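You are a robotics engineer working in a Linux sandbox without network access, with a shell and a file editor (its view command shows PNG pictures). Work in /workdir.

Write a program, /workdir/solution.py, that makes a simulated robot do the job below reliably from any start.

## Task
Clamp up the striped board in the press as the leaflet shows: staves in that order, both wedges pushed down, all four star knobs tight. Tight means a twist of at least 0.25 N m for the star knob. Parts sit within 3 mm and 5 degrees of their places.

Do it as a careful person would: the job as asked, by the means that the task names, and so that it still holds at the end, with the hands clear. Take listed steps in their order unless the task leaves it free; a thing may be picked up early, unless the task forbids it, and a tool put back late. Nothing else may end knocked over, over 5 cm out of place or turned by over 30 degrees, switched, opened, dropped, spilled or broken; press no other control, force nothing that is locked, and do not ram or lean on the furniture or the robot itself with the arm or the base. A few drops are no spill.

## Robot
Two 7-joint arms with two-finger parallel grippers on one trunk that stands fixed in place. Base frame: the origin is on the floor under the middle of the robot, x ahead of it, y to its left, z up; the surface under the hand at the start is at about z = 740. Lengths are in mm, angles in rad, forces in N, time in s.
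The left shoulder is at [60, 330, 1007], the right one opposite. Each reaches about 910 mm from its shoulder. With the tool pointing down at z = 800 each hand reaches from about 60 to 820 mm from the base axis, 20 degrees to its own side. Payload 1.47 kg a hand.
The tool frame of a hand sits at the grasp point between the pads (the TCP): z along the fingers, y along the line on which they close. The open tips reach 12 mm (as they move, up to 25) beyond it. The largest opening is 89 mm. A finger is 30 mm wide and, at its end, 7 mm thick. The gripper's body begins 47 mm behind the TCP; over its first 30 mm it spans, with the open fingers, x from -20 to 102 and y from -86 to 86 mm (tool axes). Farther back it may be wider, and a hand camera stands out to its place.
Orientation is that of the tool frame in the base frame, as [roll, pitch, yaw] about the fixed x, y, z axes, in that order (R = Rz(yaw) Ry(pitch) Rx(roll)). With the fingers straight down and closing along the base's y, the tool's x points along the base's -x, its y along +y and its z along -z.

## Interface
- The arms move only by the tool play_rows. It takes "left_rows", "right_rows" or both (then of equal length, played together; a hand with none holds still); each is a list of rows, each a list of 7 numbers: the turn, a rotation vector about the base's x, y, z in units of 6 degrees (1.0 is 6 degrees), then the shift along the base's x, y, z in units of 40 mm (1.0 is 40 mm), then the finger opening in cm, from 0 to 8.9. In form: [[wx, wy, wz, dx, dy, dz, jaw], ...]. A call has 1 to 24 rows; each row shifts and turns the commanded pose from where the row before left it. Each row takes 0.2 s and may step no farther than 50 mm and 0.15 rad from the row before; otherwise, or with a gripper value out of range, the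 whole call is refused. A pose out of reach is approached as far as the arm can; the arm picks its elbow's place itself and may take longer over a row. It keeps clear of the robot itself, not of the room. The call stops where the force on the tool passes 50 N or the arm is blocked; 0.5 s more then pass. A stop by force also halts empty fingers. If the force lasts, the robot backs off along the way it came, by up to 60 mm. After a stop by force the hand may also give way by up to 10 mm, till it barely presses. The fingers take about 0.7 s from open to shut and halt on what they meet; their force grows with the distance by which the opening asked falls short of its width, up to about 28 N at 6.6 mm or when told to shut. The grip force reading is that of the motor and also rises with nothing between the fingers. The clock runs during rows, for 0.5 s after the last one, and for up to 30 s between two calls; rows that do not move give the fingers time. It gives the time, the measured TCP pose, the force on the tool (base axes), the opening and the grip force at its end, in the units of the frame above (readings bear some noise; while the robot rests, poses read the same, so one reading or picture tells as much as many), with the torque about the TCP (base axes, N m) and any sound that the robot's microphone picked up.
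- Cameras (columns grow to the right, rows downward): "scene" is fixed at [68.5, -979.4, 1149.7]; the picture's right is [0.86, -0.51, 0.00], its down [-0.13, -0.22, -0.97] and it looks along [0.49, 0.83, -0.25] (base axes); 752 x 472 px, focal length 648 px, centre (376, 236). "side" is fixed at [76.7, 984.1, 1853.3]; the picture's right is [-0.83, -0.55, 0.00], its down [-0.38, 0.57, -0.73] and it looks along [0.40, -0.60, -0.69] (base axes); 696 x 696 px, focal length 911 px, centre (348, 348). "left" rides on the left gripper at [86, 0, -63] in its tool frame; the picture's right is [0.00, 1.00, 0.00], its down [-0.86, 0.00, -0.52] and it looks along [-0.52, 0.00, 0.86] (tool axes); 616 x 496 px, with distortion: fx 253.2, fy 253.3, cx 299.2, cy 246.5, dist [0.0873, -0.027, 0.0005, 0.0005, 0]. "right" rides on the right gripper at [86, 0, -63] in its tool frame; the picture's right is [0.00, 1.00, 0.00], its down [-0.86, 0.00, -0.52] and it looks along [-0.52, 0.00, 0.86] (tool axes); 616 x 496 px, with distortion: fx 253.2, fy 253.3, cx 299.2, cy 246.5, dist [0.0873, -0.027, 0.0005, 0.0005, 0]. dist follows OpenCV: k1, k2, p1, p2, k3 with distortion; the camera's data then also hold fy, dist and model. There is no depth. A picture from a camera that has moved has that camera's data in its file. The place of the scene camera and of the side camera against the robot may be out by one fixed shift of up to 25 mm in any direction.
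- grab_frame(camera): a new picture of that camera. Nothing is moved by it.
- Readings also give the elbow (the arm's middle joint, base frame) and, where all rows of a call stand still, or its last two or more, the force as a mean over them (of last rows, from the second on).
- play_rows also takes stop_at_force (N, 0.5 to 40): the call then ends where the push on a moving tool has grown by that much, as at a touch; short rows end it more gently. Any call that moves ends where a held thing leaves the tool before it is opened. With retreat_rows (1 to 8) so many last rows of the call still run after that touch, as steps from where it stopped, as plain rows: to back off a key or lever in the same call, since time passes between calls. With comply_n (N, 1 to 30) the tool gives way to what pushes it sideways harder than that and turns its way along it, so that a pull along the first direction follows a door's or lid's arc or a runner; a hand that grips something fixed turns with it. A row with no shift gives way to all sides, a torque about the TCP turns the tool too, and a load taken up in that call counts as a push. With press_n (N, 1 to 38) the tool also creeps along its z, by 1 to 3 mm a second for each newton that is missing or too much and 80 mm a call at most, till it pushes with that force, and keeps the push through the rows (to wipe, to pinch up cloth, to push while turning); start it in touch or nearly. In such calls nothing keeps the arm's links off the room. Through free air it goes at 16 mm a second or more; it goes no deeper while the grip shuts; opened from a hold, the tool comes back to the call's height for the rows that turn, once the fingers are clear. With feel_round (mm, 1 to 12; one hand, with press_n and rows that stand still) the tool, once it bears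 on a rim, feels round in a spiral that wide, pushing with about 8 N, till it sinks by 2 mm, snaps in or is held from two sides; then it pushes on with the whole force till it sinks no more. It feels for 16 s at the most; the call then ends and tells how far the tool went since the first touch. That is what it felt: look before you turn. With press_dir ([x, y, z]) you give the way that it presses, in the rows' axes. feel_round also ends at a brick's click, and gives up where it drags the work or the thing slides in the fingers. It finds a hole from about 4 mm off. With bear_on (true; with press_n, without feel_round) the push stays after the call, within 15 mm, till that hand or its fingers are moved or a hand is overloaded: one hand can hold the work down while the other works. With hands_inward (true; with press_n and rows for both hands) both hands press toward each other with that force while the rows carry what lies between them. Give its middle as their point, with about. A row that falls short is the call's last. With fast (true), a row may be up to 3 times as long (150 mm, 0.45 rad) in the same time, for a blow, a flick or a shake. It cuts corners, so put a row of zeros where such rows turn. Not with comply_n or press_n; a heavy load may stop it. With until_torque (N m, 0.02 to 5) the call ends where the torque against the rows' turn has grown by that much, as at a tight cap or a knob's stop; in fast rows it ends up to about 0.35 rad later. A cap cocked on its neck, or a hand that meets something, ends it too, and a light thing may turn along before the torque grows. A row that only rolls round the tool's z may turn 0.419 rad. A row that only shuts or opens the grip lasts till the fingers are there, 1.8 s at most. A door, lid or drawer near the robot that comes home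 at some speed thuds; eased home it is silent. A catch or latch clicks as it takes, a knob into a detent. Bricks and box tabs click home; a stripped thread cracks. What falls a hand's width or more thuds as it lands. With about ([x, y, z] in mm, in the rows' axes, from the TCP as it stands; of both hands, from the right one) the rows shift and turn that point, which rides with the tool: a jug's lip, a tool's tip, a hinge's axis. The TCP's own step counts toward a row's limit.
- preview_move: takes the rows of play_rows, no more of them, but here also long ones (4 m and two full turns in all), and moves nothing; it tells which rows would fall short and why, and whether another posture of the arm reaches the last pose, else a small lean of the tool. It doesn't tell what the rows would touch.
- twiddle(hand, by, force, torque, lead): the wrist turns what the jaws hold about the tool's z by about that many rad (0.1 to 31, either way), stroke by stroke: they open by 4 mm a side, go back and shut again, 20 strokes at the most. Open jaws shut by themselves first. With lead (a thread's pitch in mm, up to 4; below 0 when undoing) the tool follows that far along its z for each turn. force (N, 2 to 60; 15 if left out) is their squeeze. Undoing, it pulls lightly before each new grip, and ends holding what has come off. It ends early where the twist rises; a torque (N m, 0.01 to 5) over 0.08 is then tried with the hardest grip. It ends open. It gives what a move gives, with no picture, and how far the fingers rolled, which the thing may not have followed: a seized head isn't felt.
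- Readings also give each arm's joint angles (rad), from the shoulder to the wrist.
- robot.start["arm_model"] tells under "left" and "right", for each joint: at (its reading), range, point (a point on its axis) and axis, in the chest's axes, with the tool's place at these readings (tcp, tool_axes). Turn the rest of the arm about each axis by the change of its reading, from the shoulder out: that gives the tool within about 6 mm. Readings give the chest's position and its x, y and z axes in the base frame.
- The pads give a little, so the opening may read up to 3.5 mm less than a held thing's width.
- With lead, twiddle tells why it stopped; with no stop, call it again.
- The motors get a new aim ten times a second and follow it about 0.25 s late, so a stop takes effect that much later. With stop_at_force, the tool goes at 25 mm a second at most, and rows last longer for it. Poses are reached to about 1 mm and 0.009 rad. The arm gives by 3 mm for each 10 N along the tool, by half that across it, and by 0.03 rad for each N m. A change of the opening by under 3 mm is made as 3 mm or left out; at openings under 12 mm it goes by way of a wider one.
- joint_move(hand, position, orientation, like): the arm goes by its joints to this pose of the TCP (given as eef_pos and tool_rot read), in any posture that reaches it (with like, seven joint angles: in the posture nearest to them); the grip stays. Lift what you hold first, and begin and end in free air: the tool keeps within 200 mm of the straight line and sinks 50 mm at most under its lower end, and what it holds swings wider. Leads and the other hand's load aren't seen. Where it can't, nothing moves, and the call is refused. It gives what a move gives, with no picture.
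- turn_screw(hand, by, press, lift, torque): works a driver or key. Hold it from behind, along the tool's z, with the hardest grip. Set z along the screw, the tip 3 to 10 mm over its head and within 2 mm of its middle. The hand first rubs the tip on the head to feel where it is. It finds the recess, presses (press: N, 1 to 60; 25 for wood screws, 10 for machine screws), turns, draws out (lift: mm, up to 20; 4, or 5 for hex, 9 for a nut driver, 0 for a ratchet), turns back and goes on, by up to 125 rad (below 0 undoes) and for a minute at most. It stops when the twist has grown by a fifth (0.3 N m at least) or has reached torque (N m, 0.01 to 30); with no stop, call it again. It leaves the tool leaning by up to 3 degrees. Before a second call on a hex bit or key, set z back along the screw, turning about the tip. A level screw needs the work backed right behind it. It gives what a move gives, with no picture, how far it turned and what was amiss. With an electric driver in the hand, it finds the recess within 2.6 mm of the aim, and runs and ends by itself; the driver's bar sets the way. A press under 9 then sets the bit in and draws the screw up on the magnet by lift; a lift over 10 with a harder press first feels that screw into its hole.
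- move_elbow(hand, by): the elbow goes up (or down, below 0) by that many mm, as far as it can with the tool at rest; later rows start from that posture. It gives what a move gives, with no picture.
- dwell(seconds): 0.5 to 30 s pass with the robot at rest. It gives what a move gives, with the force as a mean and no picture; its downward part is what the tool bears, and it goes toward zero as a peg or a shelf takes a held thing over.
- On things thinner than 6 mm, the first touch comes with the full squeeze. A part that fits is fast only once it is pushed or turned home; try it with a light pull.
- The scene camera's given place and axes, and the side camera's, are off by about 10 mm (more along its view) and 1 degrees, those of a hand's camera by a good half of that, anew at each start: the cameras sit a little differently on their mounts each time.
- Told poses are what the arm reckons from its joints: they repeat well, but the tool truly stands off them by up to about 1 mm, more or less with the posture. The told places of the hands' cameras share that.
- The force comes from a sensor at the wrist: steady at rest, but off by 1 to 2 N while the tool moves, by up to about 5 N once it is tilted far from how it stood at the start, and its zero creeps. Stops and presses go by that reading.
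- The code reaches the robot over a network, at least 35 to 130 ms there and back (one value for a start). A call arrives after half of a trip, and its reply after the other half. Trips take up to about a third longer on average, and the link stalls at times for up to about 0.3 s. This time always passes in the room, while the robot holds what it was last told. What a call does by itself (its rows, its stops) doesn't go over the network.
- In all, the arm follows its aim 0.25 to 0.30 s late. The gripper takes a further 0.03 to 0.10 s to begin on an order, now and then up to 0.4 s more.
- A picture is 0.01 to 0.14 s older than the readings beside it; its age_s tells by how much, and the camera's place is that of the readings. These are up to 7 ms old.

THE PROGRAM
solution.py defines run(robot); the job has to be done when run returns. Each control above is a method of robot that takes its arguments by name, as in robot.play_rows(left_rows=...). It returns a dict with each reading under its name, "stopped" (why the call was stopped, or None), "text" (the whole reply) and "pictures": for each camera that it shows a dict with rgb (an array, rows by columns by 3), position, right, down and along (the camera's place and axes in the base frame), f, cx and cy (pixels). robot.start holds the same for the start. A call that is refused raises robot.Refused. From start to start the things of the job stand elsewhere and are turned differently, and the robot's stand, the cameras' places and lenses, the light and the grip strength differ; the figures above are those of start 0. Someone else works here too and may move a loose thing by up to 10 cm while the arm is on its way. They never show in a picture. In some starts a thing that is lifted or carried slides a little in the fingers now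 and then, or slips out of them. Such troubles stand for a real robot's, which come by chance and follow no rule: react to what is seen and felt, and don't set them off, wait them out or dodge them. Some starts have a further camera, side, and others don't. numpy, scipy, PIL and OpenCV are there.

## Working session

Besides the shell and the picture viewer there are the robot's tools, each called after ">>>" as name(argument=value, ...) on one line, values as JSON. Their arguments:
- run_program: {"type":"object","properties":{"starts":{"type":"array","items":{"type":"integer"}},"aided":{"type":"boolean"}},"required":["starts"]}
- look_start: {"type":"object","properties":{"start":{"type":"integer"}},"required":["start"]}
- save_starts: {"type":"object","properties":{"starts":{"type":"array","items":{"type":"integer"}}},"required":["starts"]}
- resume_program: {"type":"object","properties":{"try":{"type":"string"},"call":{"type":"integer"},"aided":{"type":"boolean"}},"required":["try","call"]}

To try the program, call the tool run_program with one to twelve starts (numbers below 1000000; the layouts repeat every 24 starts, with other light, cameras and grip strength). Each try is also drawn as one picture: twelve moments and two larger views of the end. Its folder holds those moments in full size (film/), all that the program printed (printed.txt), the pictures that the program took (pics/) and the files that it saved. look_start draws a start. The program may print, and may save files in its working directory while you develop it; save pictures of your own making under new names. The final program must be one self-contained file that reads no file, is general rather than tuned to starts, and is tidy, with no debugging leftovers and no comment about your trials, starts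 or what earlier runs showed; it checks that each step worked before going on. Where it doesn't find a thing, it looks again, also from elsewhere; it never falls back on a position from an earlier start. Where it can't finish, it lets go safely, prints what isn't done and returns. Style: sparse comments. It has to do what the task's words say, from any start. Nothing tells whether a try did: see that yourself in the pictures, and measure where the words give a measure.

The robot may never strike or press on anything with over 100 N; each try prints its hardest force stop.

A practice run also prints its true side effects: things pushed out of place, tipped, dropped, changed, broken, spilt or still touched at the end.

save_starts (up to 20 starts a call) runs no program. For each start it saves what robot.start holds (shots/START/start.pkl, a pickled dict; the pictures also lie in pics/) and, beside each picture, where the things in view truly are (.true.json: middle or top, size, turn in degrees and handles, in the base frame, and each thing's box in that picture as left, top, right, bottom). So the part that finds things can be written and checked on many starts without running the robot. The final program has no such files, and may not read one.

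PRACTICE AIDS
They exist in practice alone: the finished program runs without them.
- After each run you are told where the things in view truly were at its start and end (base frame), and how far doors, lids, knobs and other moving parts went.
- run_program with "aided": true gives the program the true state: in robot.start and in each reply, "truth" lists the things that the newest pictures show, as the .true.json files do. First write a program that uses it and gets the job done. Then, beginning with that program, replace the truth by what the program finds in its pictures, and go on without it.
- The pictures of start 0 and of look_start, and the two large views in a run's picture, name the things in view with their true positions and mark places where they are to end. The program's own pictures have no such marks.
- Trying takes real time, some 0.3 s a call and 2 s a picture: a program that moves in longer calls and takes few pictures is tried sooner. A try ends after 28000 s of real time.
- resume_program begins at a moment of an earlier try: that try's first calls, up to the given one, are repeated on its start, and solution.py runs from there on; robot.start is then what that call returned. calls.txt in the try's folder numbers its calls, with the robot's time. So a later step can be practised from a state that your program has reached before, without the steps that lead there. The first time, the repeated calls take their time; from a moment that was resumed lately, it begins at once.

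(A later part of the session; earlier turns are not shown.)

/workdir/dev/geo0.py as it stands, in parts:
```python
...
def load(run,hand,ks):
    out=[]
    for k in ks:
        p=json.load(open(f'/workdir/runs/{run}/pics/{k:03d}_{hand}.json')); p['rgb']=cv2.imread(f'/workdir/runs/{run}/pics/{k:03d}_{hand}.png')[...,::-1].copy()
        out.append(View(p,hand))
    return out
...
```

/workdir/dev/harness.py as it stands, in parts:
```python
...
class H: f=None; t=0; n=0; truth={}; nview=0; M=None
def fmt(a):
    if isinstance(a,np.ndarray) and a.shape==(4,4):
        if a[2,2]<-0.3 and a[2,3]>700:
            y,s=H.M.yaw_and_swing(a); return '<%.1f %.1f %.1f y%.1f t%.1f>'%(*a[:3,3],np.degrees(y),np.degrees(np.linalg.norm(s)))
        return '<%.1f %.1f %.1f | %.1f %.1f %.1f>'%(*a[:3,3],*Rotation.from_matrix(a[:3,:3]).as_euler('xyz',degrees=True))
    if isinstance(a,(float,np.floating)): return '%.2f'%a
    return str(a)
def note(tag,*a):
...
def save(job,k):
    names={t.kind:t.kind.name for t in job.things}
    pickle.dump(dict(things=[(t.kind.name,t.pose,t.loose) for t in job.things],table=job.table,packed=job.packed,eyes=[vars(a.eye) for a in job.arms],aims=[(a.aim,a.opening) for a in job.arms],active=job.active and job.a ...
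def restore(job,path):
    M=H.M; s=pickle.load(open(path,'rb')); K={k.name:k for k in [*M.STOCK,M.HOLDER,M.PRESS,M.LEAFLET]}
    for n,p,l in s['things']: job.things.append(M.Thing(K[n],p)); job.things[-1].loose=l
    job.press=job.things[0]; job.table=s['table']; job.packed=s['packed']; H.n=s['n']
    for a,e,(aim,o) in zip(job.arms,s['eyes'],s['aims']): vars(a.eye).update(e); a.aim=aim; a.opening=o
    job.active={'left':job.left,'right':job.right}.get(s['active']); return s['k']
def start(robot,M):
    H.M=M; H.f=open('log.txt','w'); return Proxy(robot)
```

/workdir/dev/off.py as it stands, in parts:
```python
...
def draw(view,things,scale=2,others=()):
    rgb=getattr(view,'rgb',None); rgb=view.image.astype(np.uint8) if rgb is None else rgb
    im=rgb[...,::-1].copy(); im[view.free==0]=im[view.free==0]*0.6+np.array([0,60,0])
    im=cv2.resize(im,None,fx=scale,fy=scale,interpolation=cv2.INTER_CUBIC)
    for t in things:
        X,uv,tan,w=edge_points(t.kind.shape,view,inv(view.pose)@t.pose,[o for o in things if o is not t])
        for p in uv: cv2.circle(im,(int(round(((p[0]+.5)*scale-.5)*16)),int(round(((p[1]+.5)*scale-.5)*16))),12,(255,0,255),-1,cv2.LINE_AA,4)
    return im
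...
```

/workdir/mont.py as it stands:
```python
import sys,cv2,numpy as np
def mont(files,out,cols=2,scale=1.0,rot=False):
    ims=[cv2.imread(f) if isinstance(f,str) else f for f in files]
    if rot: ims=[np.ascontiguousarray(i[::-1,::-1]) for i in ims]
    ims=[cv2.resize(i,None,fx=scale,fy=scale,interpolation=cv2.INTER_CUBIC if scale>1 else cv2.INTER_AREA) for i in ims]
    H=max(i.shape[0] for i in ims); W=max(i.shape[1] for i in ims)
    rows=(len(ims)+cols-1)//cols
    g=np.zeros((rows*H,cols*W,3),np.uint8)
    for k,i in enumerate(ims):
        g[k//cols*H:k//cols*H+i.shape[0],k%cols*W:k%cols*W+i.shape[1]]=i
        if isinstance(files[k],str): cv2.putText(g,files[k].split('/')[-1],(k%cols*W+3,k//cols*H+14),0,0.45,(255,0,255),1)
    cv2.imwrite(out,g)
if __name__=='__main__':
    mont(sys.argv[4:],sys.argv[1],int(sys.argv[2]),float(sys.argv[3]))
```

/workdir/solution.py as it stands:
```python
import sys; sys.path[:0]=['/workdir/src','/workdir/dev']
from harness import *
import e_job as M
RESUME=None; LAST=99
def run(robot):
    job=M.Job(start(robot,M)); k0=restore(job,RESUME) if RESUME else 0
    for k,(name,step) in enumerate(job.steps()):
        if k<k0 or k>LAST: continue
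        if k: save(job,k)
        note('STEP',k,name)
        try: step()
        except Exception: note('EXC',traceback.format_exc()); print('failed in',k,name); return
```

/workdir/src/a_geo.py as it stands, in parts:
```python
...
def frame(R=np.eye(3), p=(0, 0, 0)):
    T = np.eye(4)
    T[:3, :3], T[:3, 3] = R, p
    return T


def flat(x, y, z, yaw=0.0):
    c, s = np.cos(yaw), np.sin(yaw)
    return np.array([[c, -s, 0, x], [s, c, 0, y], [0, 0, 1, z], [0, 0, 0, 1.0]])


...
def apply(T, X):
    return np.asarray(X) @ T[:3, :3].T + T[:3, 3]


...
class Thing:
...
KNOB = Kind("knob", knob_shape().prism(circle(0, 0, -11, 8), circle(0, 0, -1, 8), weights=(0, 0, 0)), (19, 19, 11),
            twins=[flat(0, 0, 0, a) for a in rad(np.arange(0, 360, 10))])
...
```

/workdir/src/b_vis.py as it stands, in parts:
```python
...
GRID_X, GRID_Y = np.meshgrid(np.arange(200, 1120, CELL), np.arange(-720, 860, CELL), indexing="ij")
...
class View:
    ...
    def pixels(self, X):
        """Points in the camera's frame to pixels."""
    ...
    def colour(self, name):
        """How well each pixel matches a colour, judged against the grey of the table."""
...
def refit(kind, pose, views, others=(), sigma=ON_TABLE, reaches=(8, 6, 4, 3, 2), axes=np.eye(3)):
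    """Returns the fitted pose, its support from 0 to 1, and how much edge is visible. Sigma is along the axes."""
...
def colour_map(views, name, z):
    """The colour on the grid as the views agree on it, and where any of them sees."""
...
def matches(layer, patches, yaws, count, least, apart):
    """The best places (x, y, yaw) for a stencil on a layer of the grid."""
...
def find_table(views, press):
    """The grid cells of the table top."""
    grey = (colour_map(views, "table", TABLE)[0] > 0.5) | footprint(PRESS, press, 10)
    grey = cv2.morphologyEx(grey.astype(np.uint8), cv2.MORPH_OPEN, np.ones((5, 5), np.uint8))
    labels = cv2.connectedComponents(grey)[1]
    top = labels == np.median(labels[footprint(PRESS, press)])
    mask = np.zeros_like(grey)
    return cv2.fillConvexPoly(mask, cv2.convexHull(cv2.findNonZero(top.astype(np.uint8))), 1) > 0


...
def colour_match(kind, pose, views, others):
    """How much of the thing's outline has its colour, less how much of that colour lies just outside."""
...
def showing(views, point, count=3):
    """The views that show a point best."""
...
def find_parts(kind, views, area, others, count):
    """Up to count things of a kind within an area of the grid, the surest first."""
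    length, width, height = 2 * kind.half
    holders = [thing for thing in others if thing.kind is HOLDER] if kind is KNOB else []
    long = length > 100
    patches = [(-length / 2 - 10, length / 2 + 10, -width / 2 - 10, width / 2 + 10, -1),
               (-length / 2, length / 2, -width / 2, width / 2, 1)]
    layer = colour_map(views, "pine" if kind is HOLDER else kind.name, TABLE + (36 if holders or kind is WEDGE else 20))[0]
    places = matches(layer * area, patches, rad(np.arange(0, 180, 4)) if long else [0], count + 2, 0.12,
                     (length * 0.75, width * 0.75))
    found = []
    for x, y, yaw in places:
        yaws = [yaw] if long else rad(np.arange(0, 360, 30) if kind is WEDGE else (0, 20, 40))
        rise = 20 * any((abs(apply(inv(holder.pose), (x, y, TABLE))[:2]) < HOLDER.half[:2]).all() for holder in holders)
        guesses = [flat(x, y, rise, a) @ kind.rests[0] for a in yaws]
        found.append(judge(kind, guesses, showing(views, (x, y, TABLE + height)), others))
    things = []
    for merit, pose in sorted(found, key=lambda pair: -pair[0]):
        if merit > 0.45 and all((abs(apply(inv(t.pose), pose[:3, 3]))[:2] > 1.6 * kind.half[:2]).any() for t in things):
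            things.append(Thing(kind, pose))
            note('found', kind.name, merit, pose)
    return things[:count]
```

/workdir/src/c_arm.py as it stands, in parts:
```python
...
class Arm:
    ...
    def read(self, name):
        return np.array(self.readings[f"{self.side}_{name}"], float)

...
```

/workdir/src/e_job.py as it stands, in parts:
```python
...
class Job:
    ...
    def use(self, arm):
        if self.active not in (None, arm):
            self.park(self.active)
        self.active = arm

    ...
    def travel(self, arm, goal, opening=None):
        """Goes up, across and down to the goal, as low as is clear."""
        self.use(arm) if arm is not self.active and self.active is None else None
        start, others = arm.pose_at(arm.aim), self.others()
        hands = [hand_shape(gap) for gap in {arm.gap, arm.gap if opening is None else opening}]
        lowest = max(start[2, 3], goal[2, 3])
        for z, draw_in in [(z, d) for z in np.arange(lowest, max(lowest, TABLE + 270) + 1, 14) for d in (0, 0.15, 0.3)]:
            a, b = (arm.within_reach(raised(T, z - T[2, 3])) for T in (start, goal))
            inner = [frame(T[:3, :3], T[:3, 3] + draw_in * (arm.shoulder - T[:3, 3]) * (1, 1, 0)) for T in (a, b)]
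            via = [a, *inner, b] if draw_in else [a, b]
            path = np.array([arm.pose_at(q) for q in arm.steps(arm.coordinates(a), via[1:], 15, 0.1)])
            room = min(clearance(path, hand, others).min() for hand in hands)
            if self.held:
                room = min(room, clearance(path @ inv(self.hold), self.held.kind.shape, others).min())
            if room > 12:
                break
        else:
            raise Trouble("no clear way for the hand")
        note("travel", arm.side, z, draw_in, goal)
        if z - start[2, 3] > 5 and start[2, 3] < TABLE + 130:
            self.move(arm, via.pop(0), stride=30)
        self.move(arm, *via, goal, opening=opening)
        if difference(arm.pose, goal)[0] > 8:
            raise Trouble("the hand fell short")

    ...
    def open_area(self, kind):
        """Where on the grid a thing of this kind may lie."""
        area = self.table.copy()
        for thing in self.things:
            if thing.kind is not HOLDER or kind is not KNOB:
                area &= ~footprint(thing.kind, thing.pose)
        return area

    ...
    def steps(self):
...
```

```bash
cd /workdir; cut -c1-210 runs/010_start16/log.txt | tail -32
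```

```text
  93  153.2   . l 1 <663.2 50.1 865.3 y-0.1 t0.2> F [ 0.  -0.1  0. ] T 0.03 0.00 0.00 g 60.5  
  94  156.4   . l 12 <529.9 337.5 865.0 y78.3 t0.4> F [-0.3 -0.1  0.3] T 0.02 -0.05 0.00 g 88.8  
  95  157.2   . l 1 <530.2 337.5 865.1 y78.3 t0.3> F [-0.2  0.1  0.2] T 0.01 -0.03 0.00 g 88.8  
  96  157.2   . grab left
  96  157.2 update walnut 0.86 <707.1 350.1 751.0 | 0.0 0.0 90.0> [-0.   0.3  0. ]
  96  157.2 update padauk 0.96 <426.0 338.0 751.0 | 0.0 0.0 77.8> [-0.3  0.2  0. ]
  96  157.2 update padauk 0.98 <525.1 313.8 751.0 | 0.0 0.0 78.0> [0.1 0.8 0. ]
  96  157.2 view v0096.jpg
  97  159.0   . l 2 <530.2 337.0 818.4 y78.2 t0.4> F [-0.1  0.  -0.1] T 0.02 -0.01 0.00 g 35.6  
  98  160.2   . l 2 <530.3 337.4 802.4 y78.2 t0.3> F [-0.1  0.2  0.3] T -0.01 -0.02 0.00 g 35.6  
  98  160.2 settle [-0.2 -0.1  0.5 -0.4 -0.3 -0.4] [0. 0. 0. 0. 0. 0.]
  99  162.2   . l 7 <530.8 337.4 768.6 y78.3 t0.3> F [ 0.1 -0.2  0.1] T 0.03 0.00 0.00 g 35.6 {'stop_at_force': 7} 
 100  163.5   . l 1 <530.5 337.4 768.3 y78.3 t0.4> F [-0.1 -0.3  0.1] T 0.06 -0.02 0.00 g 0.0  
 100  163.5 gap 0.00 16.00
 101  164.7   . l 1 <530.5 337.5 768.3 y78.3 t0.4> F [ 0.   0.  -0.1] T 0.02 0.00 -0.01 g 36.1  
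 102  166.2   . l 4 <530.2 337.8 828.2 y78.2 t0.3> F [-0.2 -0.1  0. ] T 0.02 -0.04 -0.01 g 36.1  
 102  166.2 EXC Traceback (most recent call last):
  File "solution.py", line 11, in run
    try: step()
         ~~~~^^
  File "/workdir/src/e_job.py", line 487, in <lambda>
    yield f"lay stave {n + 1} ({name})", lambda name=name: self.lay_stave(STAVES[name])
                                                           ~~~~~~~~~~~~~~^^^^^^^^^^^^^^
  File "/workdir/src/e_job.py", line 332, in lay_stave
    arm = self.take(kind, goals)
  File "/workdir/src/e_job.py", line 241, in take
    self.pick(plan, tool)
    ~~~~~~~~~^^^^^^^^^^^^
  File "/workdir/src/e_job.py", line 259, in pick
    raise Trouble(f"the fingers did not close on the {thing.kind.name}")
c_arm.Trouble: the fingers did not close on the padauk
```

```bash
cd /workdir; python - <<'E'
import re
s=open('src/e_job.py').read()
s=s.replace('''        self.use(arm) if arm is not self.active and self.active is None else None
''','')
open('src/e_job.py','w').write(s)
open('solution.py','w').write('''import sys; sys.path[:0]=['/workdir/src','/workdir/dev']
from harness import *
import e_job as M
RESUME=None; LAST=99
def run(robot):
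    job=M.Job(start(robot,M)); k0=restore(job,RESUME) if RESUME else 0
    for k,(name,step) in enumerate(job.steps()):
        if k<k0 or k>LAST: continue
        if k: save(job,k)
        for attempt in range(4):
            note('STEP',k,name)
            try: step(); break
            except M.Trouble as e:
                note('TROUBLE',str(e)); print(k,str(e)[:60])
                if job.held: return
            except Exception: note('EXC',traceback.format_exc()); print('failed in',k,name); return
        else: return
''')
E
python - <<'E'
import sys; sys.path.insert(0,'/workdir')
from mont import mont
r='/workdir/runs/010_start5/'
mont([r+'v0037.jpg',r+'v0048.jpg',r+'v0063.jpg',r+'g0024.png'],'/workdir/tmp/a.png',2,0.8)
E
```

```text
(no output)
```

View /workdir/tmp/a.png

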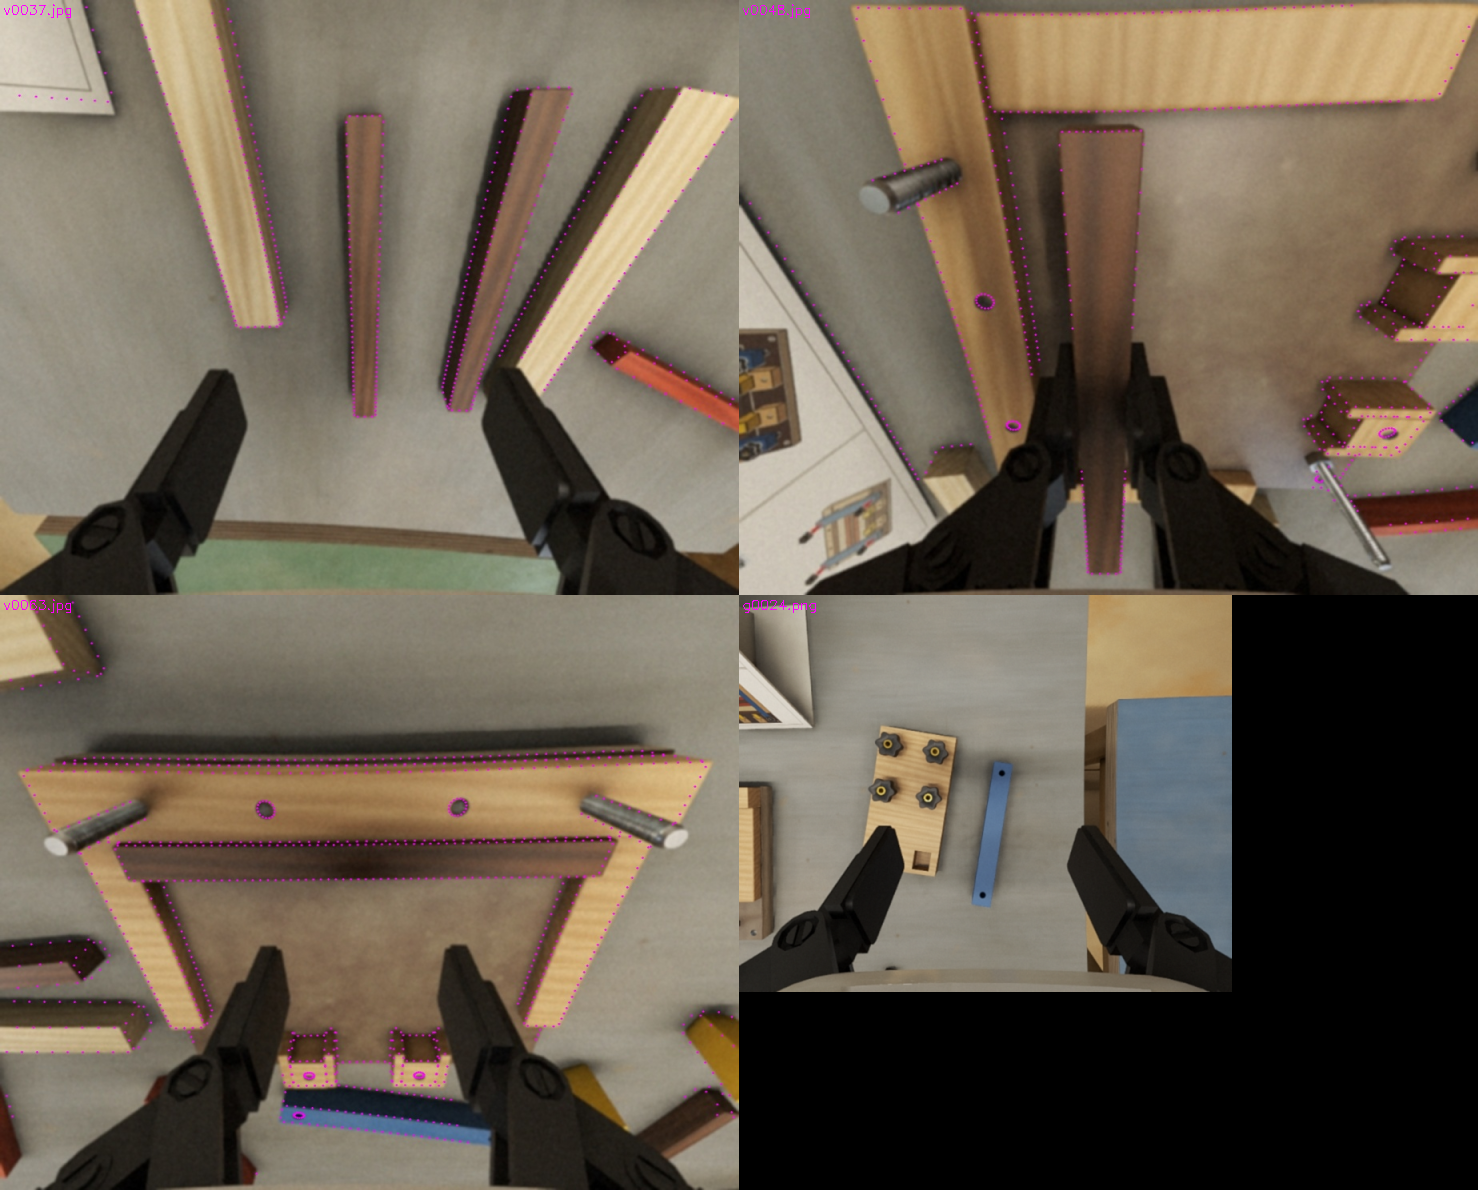

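```bash
cd /workdir; cat > dev/load.py <<'E'
from off import *
from harness import *
import e_job as M
H.M=M
class Fake:
    start=pickle.load(open('/workdir/shots/0/start.pkl','rb'))
def rundir(run): return glob.glob(f'/workdir/runs/{run}*')[0] if '/' not in run else run
def world(run,k):
    job=M.Job(Fake); restore(job,f'{rundir(run)}/state{k:02d}.pkl'); return job
def view(run,n,job):
    d=rundir(run); p,r,truth=pickle.load(open(f'{d}/g{n:04d}.pkl','rb')); p['rgb']=cv2.imread(f'{d}/g{n:04d}.png')[...,::-1].copy()
    h=min(('left','right'),key=lambda h:norm(np.array(p['position'])-r[h+'_eef_pos']))
    v=View(p,getattr(job,h).eye,frame(Rotation.from_euler('xyz',r[h+'_tool_rot']).as_matrix(),r[h+'_eef_pos']),r[h+'_finger_gap']); v.truth=truth; v.hand=h; v.rgb=p['rgb']; return v
def shots(run): return sorted(int(f[-8:-4]) for f in glob.glob(rundir(run)+'/g*.pkl'))
E
cat > dev/t_k.py <<'E'
from load import *
H.f=sys.stdout
for run in ('010_start5','010_start16'):
    job=world(run,1); V=[view(run,n,job) for n in shots(run)[:10]]
    oth=[t for t in job.things if t.kind is not KNOB]
    seen={}
    for v in V:
        for t in v.truth:
            if 'knob' in t['name']: seen[tuple(t['centre'])]=t
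    ims=[]
    for c,t in seen.items():
        vs=showing(V,np.array(c))
        for a in (0,20,40):
            pose,sup,am=refit(KNOB,flat(*c,rad(a)),vs,oth)
            print(c,a,fmt(pose),'%.2f %.1f %.2f'%(sup,am,colour_match(KNOB,pose,vs,oth)),[V.index(v) for v in vs])
        for v in vs:
            u=v.pixels(apply(inv(v.pose),np.array(c))).astype(int); im=draw(v,[Thing(KNOB,pose)],5); ims.append(im[max(0,u[1]*5-110):u[1]*5+110,max(0,u[0]*5-110):u[0]*5+110]); cc=cv2.resize((v.colour('knob')*255).astype(np.uint8),None,fx=5,fy=5); ims.append(cv2.cvtColor(cc[max(0,u[1]*5-110):u[1]*5+110,max(0,u[0]*5-110):u[0]*5+110],8))
    mont(ims,f'/workdir/tmp/{run}.png',6,1)
    job.things=oth
    layer=colour_map(V,'knob',TABLE+36)[0]*job.open_area(KNOB)
    print(np.array(matches(layer,[(-29,29,-29,29,-1),(-19,19,-19,19,1)],[0],8,0.05,(28,28))))
E
cd dev; python t_k.py
```

```text
(754.0, -179.0, 771.0) 0 <754.7 -178.2 771.0 | 0.0 0.0 18.6> 0.76 73.5 0.54 [6, 2]
(754.0, -179.0, 771.0) 20 <754.7 -178.2 771.0 | 0.0 0.0 20.9> 0.77 73.3 0.54 [6, 2]
(754.0, -179.0, 771.0) 40 <754.7 -178.3 771.0 | 0.0 0.0 22.9> 0.78 73.6 0.54 [6, 2]
(743.0, -248.0, 771.0) 0 <743.6 -247.5 771.0 | 0.0 0.0 18.3> 0.97 47.9 0.54 [6]
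(743.0, -248.0, 771.0) 20 <743.6 -247.5 771.0 | 0.0 0.0 20.4> 0.95 47.9 0.54 [6]
(743.0, -248.0, 771.0) 40 <743.7 -247.5 771.0 | 0.0 0.0 21.9> 0.95 47.9 0.54 [6]
(823.0, -190.0, 771.0) 0 <824.1 -189.4 771.0 | 0.0 0.0 18.5> 0.78 70.3 0.59 [6, 2]
(823.0, -190.0, 771.0) 20 <824.1 -189.4 771.0 | 0.0 0.0 20.7> 0.78 70.3 0.59 [6, 2]
(823.0, -190.0, 771.0) 40 <824.1 -189.4 771.0 | 0.0 0.0 23.7> 0.78 70.6 0.59 [6, 2]
(812.0, -259.0, 771.0) 0 <812.9 -258.8 771.0 | 0.0 0.0 18.9> 0.93 46.3 0.53 [6]
(812.0, -259.0, 771.0) 20 <812.9 -258.8 771.0 | 0.0 0.0 20.6> 0.96 46.3 0.54 [6]
(812.0, -259.0, 771.0) 40 <812.9 -258.8 771.0 | 0.0 0.0 23.0> 0.96 46.3 0.53 [6]
(736.0, -212.0, 755.0) 0 <737.7 -214.1 755.0 | 0.0 0.0 -0.2> 0.29 59.8 -0.02 [6, 2]
(736.0, -212.0, 755.0) 20 <736.9 -210.6 755.0 | 0.0 0.0 20.1> 0.33 59.8 -0.04 [6, 2]
(736.0, -212.0, 755.0) 40 <738.3 -211.0 755.0 | 0.0 0.0 36.4> 0.30 59.8 -0.03 [6, 2]
[[ 212.5  432.5    0. ]
 [ 792.5 -305.     0. ]
 [ 825.  -187.5    0. ]
 [ 217.5 -120.     0. ]
 [ 212.5  380.     0. ]
 [ 755.  -177.5    0. ]
 [ 212.5  337.5    0. ]
 [ 745.  -247.5    0. ]]
(709.0, -289.0, 771.0) 0 <709.5 -289.2 771.0 | 0.0 0.0 -23.7> 0.90 47.4 0.55 [6]
(709.0, -289.0, 771.0) 20 <709.6 -289.3 771.0 | 0.0 0.0 29.2> 0.95 46.7 0.55 [6]
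(709.0, -289.0, 771.0) 40 <709.7 -289.3 771.0 | 0.0 0.0 31.2> 0.95 46.7 0.55 [6]
(709.0, -359.0, 771.0) 0 <709.8 -359.2 771.0 | 0.0 0.0 -21.9> 0.85 46.8 0.56 [6]
(709.0, -359.0, 771.0) 20 <709.8 -359.4 771.0 | 0.0 0.0 29.3> 0.94 47.2 0.56 [6]
(709.0, -359.0, 771.0) 40 <709.8 -359.4 771.0 | 0.0 0.0 30.8> 0.96 46.8 0.54 [6]
(779.0, -289.0, 771.0) 0 <779.6 -289.1 771.0 | 0.0 0.0 23.8> 0.89 46.0 0.50 [6]
(779.0, -289.0, 771.0) 20 <779.6 -289.3 771.0 | 0.0 0.0 29.4> 0.95 46.0 0.50 [6]
(779.0, -289.0, 771.0) 40 <779.7 -289.3 771.0 | 0.0 0.0 31.1> 0.95 46.0 0.51 [6]
(779.0, -359.0, 771.0) 0 <779.8 -359.2 771.0 | 0.0 0.0 28.0> 1.00 41.8 0.49 [6]
(779.0, -359.0, 771.0) 20 <779.7 -359.2 771.0 | 0.0 0.0 29.7> 1.00 41.8 0.49 [6]
(779.0, -359.0, 771.0) 40 <779.8 -359.2 771.0 | 0.0 0.0 30.8> 1.00 41.8 0.49 [6]
(696.0, -324.0, 755.0) 0 <696.8 -323.9 755.0 | 0.0 0.0 0.9> 0.18 46.8 -0.12 [6, 7]
(696.0, -324.0, 755.0) 20 <700.5 -326.6 755.0 | 0.0 0.0 20.1> 0.27 43.6 -0.12 [6, 7]
(696.0, -324.0, 755.0) 40 <698.8 -320.6 755.0 | 0.0 0.0 38.3> 0.25 48.1 -0.11 [6, 7]
[[ 212.5  430.     0. ]
 [ 217.5 -117.5    0. ]
 [ 217.5  -42.5    0. ]
 [ 217.5  305.     0. ]
 [ 217.5  -72.5    0. ]
 [ 217.5  -12.5    0. ]
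 [ 217.5  355.     0. ]
 [ 217.5   67.5    0. ]]
```

View /workdir/tmp/010_start5.png

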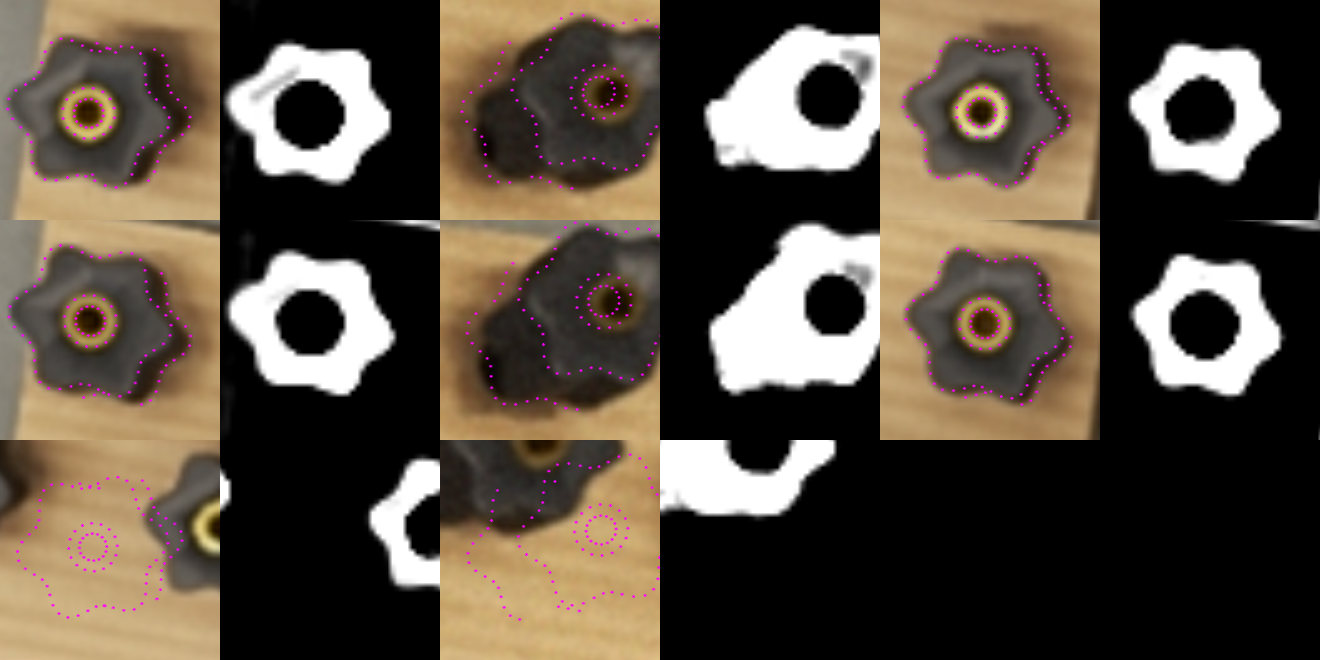

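```bash
cd /workdir; python - <<'E'
s=open('src/b_vis.py').read()
s=s.replace("if long else [0], count + 2, 0.12,","if long else [0], count + (10 if kind is KNOB else 3), 0.12,")
s=s.replace("""    return cv2.fillConvexPoly(mask, cv2.convexHull(cv2.findNonZero(top.astype(np.uint8))), 1) > 0""","""    return (cv2.fillConvexPoly(mask, cv2.convexHull(cv2.findNonZero(top.astype(np.uint8))), 1) > 0) & (GRID_X > 245)""")
open('src/b_vis.py','w').write(s)
E
cat > lg.sh <<'E'
#!/bin/bash
# usage: lg.sh run from to
awk -v a=$2 -v b=$3 '$1+0>=a && $1+0<=b' /workdir/runs/$1*/log.txt | grep -v -e ' grab ' -e ' view ' | sed -e "s/stopped in row \([0-9]*\) ([a-z]* hand): the/STOP\1/" -e "s/force on the tool changed by as much as was asked/force/" -e "s/; the commanded pose is now the measured one//" -e "s/stop_at_force/saf/" -e 's/  */ /g' | cut -c1-190
E
chmod +x lg.sh
```

```text
(no output)
```

>>> run_program(starts=[5,16,2,21], aided=true)

```text
start 5: the program ran to its end; ended at 280 s after 190 calls; force stops 0; side effects: none; picture: runs/011_start5/film.png
truly, at the start (base frame, mm): walnut stave middle [707.0, 458.0, 751.0], turned -83.0 degrees; ash stave middle [793.0, 372.0, 751.0], turned 98.0 degrees; padauk stave middle [373.0, 317.0, 751.0], turned 11.0 degrees; walnut stave middle [628.0, 442.0, 751.0], turned -85.0 degrees; padauk stave middle [423.0, 523.0, 751.0], turned 157.0 degrees; ash stave middle [573.0, 438.0, 751.0], turned -93.0 degrees; walnut stave middle [352.0, -154.0, 751.0], turned 167.0 degrees; yellow wedge middle [552.0, -122.0, 765.0], turned -93.0 degrees; blue clamping bar middle [424.0, 117.0, 751.0], turned -13.0 degrees; yellow wedge middle [481.0, -42.0, 765.0], turned -148.0 degrees; blue clamping bar middle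 [684.0, -346.0, 751.0], turned -99.0 degrees; star knob middle [754.0, -179.0, 771.0], turned -99.0 degrees; star knob middle [743.0, -248.0, 771.0], turned -99.0 degrees; star knob middle [823.0, -190.0, 771.0], turned -99.0 degrees; star knob middle [812.0, -259.0, 771.0], turned -99.0 degrees; cell cover middle [440.0, -760.0, 751.0], turned -90.0 degrees
truly, at the end (base frame, mm): walnut stave middle [721.0, 150.0, 769.0], turned -90.0 degrees; ash stave middle [793.0, 372.0, 751.0], turned 98.0 degrees; padauk stave middle [640.0, 150.0, 769.0], turned 90.0 degrees; walnut stave middle [657.0, 150.0, 769.0], turned -90.0 degrees; padauk stave middle [674.0, 149.0, 769.0], turned -90.0 degrees; ash stave middle [697.0, 149.0, 769.0], turned -90.0 degrees; walnut stave middle [352.0, -154.0, 751.0], turned 167.0 degrees; yellow wedge middle [552.0, -122.0, 765.0], turned -93.0 degrees; blue clamping bar middle [424.0, 117.0, 751.0], turned -13.0 degrees; yellow wedge middle [481.0, -42.0, 765.0], turned -148.0 degrees; blue clamping bar middle [684.0, -346.0, 751.0], turned -99.0 degrees; star knob middle [754.0, -179.0, 771.0], turned -99.0 degrees; star knob middle [743.0, -248.0, 771.0], turned -99.0 degrees; star knob middle [823.0, -190.0, 771.0], turned -99.0 degrees; star knob middle [812.0, -259.0, 771.0], turned -99.0 degrees; cell cover middle [440.0, -760.0, 751.0], turned -90.0 degrees
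6 drag
6 drag
6 drag
6 drag

start 16: the program ran to its end; ended at 478 s after 330 calls; force stops 0; side effects: press wedge is still touched; picture: runs/011_start16/film.png
truly, at the start (base frame, mm): walnut stave middle [706.0, 350.0, 751.0], turned -90.0 degrees; ash stave middle [780.0, 284.0, 751.0], turned 105.0 degrees; padauk stave middle [525.0, 314.0, 751.0], turned -102.0 degrees; walnut stave middle [660.0, 356.0, 751.0], turned 93.0 degrees; padauk stave middle [426.0, 338.0, 751.0], turned -102.0 degrees; ash stave middle [604.0, 350.0, 751.0], turned -90.0 degrees; walnut stave middle [618.0, -485.0, 751.0], turned 5.0 degrees; yellow wedge middle [812.0, -168.0, 765.0], turned 168.0 degrees; blue clamping bar middle [432.0, -46.0, 751.0], turned 156.0 degrees; yellow wedge middle [511.0, -297.0, 765.0], turned -46.0 degrees; blue clamping bar middle [630.0, -189.0, 751.0], turned -104.0 degrees; star knob middle [709.0, -289.0, 771.0], turned -90.0 degrees; star knob middle [709.0, -359.0, 771.0], turned -90.0 degrees; star knob middle [779.0, -289.0, 771.0], turned -90.0 degrees; star knob middle [779.0, -359.0, 771.0], turned -90.0 degrees; cell cover middle [440.0, -860.0, 751.0], turned -90.0 degrees
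truly, at the end (base frame, mm): walnut stave middle [657.0, 50.0, 769.0], turned -90.0 degrees; ash stave middle [617.0, 50.0, 769.0], turned 90.0 degrees; padauk stave middle [674.0, 50.0, 769.0], turned -90.0 degrees; walnut stave middle [721.0, 50.0, 769.0], turned 90.0 degrees; padauk stave middle [640.0, 50.0, 769.0], turned -90.0 degrees; ash stave middle [697.0, 51.0, 769.0], turned -90.0 degrees; walnut stave middle [593.0, 50.0, 769.0], turned 90.0 degrees; yellow wedge middle [570.0, 88.0, 808.0], turned -90.0 degrees; blue clamping bar middle [432.0, -46.0, 751.0], turned 156.0 degrees; yellow wedge middle [568.0, 9.0, 785.0], turned -90.0 degrees; blue clamping bar middle [630.0, -189.0, 751.0], turned -104.0 degrees; star knob middle [709.0, -289.0, 771.0], turned -90.0 degrees; star knob middle [709.0, -359.0, 771.0], turned -90.0 degrees; star knob middle [779.0, -289.0, 771.0], turned -90.0 degrees; star knob middle [779.0, -359.0, 771.0], turned -90.0 degrees; press leaflet middle [951.0, 48.0, 873.0], turned -90.0 degrees
9 the wedge did not go into its slot

start 2: the program ran to its end; ended at 229 s after 148 calls; force stops 0; side effects: none; picture: runs/011_start2/film.png
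truly, at the start (base frame, mm): walnut stave middle [333.0, 236.0, 751.0], turned 100.0 degrees; ash stave middle [753.0, 361.0, 751.0], turned -69.0 degrees; padauk stave middle [557.0, 409.0, 751.0], turned 94.0 degrees; walnut stave middle [658.0, 323.0, 751.0], turned -89.0 degrees; padauk stave middle [516.0, 320.0, 751.0], turned -91.0 degrees; ash stave middle [604.0, 350.0, 751.0], turned -90.0 degrees; walnut stave middle [399.0, -179.0, 751.0], turned -175.0 degrees; yellow wedge middle [555.0, -179.0, 765.0], turned -146.0 degrees; blue clamping bar middle [374.0, -35.0, 751.0], turned 135.0 degrees; yellow wedge middle [665.0, -443.0, 765.0], turned -152.0 degrees; blue clamping bar middle [716.0, -176.0, 751.0], turned -90.0 degrees; star knob middle [671.0, -293.0, 771.0], turned -93.0 degrees; star knob middle [668.0, -363.0, 771.0], turned -93.0 degrees; star knob middle [741.0, -296.0, 771.0], turned -93.0 degrees; star knob middle [738.0, -366.0, 771.0], turned -93.0 degrees
truly, at the end (base frame, mm): walnut stave middle [333.0, 236.0, 751.0], turned 100.0 degrees; ash stave middle [796.0, 425.0, 751.0], turned -69.0 degrees; padauk stave middle [557.0, 409.0, 751.0], turned 94.0 degrees; walnut stave middle [721.0, 50.0, 769.0], turned 90.0 degrees; padauk stave middle [674.0, 50.0, 769.0], turned -90.0 degrees; ash stave middle [697.0, 50.0, 769.0], turned -90.0 degrees; walnut stave middle [399.0, -179.0, 751.0], turned -175.0 degrees; yellow wedge middle [555.0, -179.0, 765.0], turned -146.0 degrees; blue clamping bar middle [374.0, -35.0, 751.0], turned 135.0 degrees; yellow wedge middle [665.0, -443.0, 765.0], turned -152.0 degrees; blue clamping bar middle [716.0, -176.0, 751.0], turned -90.0 degrees; star knob middle [671.0, -293.0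, 771.0], turned -93.0 degrees; star knob middle [668.0, -363.0, 771.0], turned -93.0 degrees; star knob middle [741.0, -296.0, 771.0], turned -93.0 degrees; star knob middle [738.0, -366.0, 771.0], turned -93.0 degrees; knob holder middle [657.0, -328.0, 755.0], turned -93.0 degrees
2 the fingers did not close on the ash
4 the hand fell short
4 the hand fell short
4 the hand fell short
4 the hand fell short

start 21: the program ran to its end; ended at 377 s after 245 calls; force stops 0; side effects: none; picture: runs/011_start21/film.png
truly, at the start (base frame, mm): walnut stave middle [701.0, 372.0, 751.0], turned -90.0 degrees; ash stave middle [758.0, 385.0, 751.0], turned -84.0 degrees; padauk stave middle [503.0, 525.0, 751.0], turned -64.0 degrees; walnut stave middle [658.0, 398.0, 751.0], turned -90.0 degrees; padauk stave middle [456.0, 305.0, 751.0], turned -157.0 degrees; ash stave middle [604.0, 403.0, 751.0], turned -94.0 degrees; walnut stave middle [459.0, -15.0, 751.0], turned -87.0 degrees; yellow wedge middle [462.0, -168.0, 765.0], turned -142.0 degrees; blue clamping bar middle [604.0, -76.0, 751.0], turned 76.0 degrees; yellow wedge middle [376.0, -49.0, 765.0], turned -172.0 degrees; blue clamping bar middle [662.0, -158.0, 751.0], turned -90.0 degrees; star knob middle [797.0, -250.0, 771.0], turned -104.0 degrees; star knob middle [780.0, -318.0, 771.0], turned -104.0 degrees; star knob middle [865.0, -267.0, 771.0], turned -104.0 degrees; star knob middle [848.0, -335.0, 771.0], turned -104.0 degrees
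truly, at the end (base frame, mm): walnut stave middle [721.0, 100.0, 769.0], turned 90.0 degrees; ash stave middle [697.0, 100.0, 769.0], turned -90.0 degrees; padauk stave middle [674.0, 99.0, 769.0], turned -90.0 degrees; walnut stave middle [657.0, 99.0, 769.0], turned -90.0 degrees; padauk stave middle [640.0, 98.0, 769.0], turned -90.0 degrees; ash stave middle [617.0, 99.0, 769.0], turned 90.0 degrees; walnut stave middle [593.0, 100.0, 769.0], turned 90.0 degrees; yellow wedge middle [462.0, -168.0, 765.0], turned -142.0 degrees; blue clamping bar middle [604.0, -76.0, 751.0], turned 76.0 degrees; yellow wedge middle [376.0, -49.0, 765.0], turned -172.0 degrees; blue clamping bar middle [662.0, -158.0, 751.0], turned -90.0 degrees; star knob middle [797.0, -250.0, 771.0], turned -104.0 degrees; star knob middle [780.0, -318.0, 771.0], turned -104.0 degrees; star knob middle [865.0, -267.0, 771.0], turned -104.0 degrees; star knob middle [848.0, -335.0, 771.0], turned -104.0 degrees; cell cover middle [440.0, -810.0, 751.0], turned -90.0 degrees
8 the hand fell short
8 the hand fell short
8 the hand fell short
8 the hand fell short
```

```bash
cd /workdir; ./lg.sh 011_start2/ 138 146 | tail -22; echo; ./lg.sh 011_start21 236 243; echo; grep -h -e pushed -e laid -e 'hold ' -e 'local' -e lower runs/011_start16/log.txt | cut -c1-120 | head -0; grep -n STEP runs/011_start16/log.txt | tail -3
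```

```text
 236 367.4 . l 9 <569.2 99.7 786.8 y0.0 t0.1> F [-1. 0.4 0. ] T -0.07 0.03 0.02 g 0.0 {'saf': 7} STOP8 force; the commanded pose now lies on the row's line, as far along as the tool got
 236 367.4 pushed 0.33 [-1. 0.4 0. ]
 237 368.2 . l 1 <566.1 100.9 786.8 y0.0 t0.1> F [ 0.2 0.3 -0.3] T -0.05 0.03 0.01 g 0.0 
 238 369.7 . l 4 <565.8 101.2 846.4 y0.0 t0.1> F [0.1 0.4 0. ] T -0.07 0.01 0.03 g 0.0 
 239 370.5 . l 1 <565.6 100.8 846.2 y0.0 t0.1> F [0. 0.2 0. ] T -0.04 0.00 0.02 g 0.0 
 240 370.5 laid 0.74 <-0.3 0.1 0.7 | 1.0 -0.1 -0.0>
 240 370.5 STEP 8 set a wedge
 240 370.5 plan left wedge True 0.00 <462.8 -168.2 765.0 | 0.0 0.0 -51.9> <462.8 -168.2 793.0 y-51.9 t0.0> 44.00 <568.6 57.9 783.0 | 0.0 0.0 0.0>
 240 370.5 travel left 889.96 0 <462.8 -168.2 890.0 y-51.9 t0.0>
 241 371.8 . l 2 <565.7 100.5 889.9 y0.0 t0.2> F [ 0.3 0.4 -0.1] T -0.06 0.05 0.01 g 0.0 
 242 373.7 . l 9 <490.7 -97.1 891.0 y-38.3 t0.3> F [0.5 0.5 0.1] T -0.08 0.07 0.02 g 88.7 left hand out of reach, approached as far as the arm can: row 6 (row 6: joint 1 at its end (1 is at 
 242 373.7 TROUBLE the hand fell short
 242 373.7 STEP 8 set a wedge
 242 373.7 plan left wedge True 0.00 <462.8 -168.2 765.0 | 0.0 0.0 -51.9> <462.8 -168.2 793.0 y-51.9 t0.0> 44.00 <568.6 57.9 783.0 | 0.0 0.0 0.0>
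 242 373.7 travel left 891.00 0 <462.8 -168.2 890.0 y-51.9 t0.0>
 243 374.8 . l 4 <489.8 -97.5 889.5 y-38.3 t0.2> F [ 0.1 0.3 -0.1] T -0.06 0.01 0.02 g 88.7 left hand out of reach, approached as far as the arm can: row 2 (row 2: joint 1 at its end (1 is a
 243 374.8 TROUBLE the hand fell short
 243 374.8 STEP 8 set a wedge
 243 374.8 plan left wedge True 0.00 <462.8 -168.2 765.0 | 0.0 0.0 -51.9> <462.8 -168.2 793.0 y-51.9 t0.0> 44.00 <568.6 57.9 783.0 | 0.0 0.0 0.0>
 243 374.8 travel left 889.96 0 <462.8 -168.2 890.0 y-51.9 t0.0>

364: 217  325.1 STEP 7 lay stave 7 (walnut)
417: 250  373.2 STEP 8 set a wedge
453: 271  401.0 STEP 9 set a wedgeawk: fatal: cannot open file `/workdir/runs/011_start2/*/log.txt' for reading: No such file or directory
```

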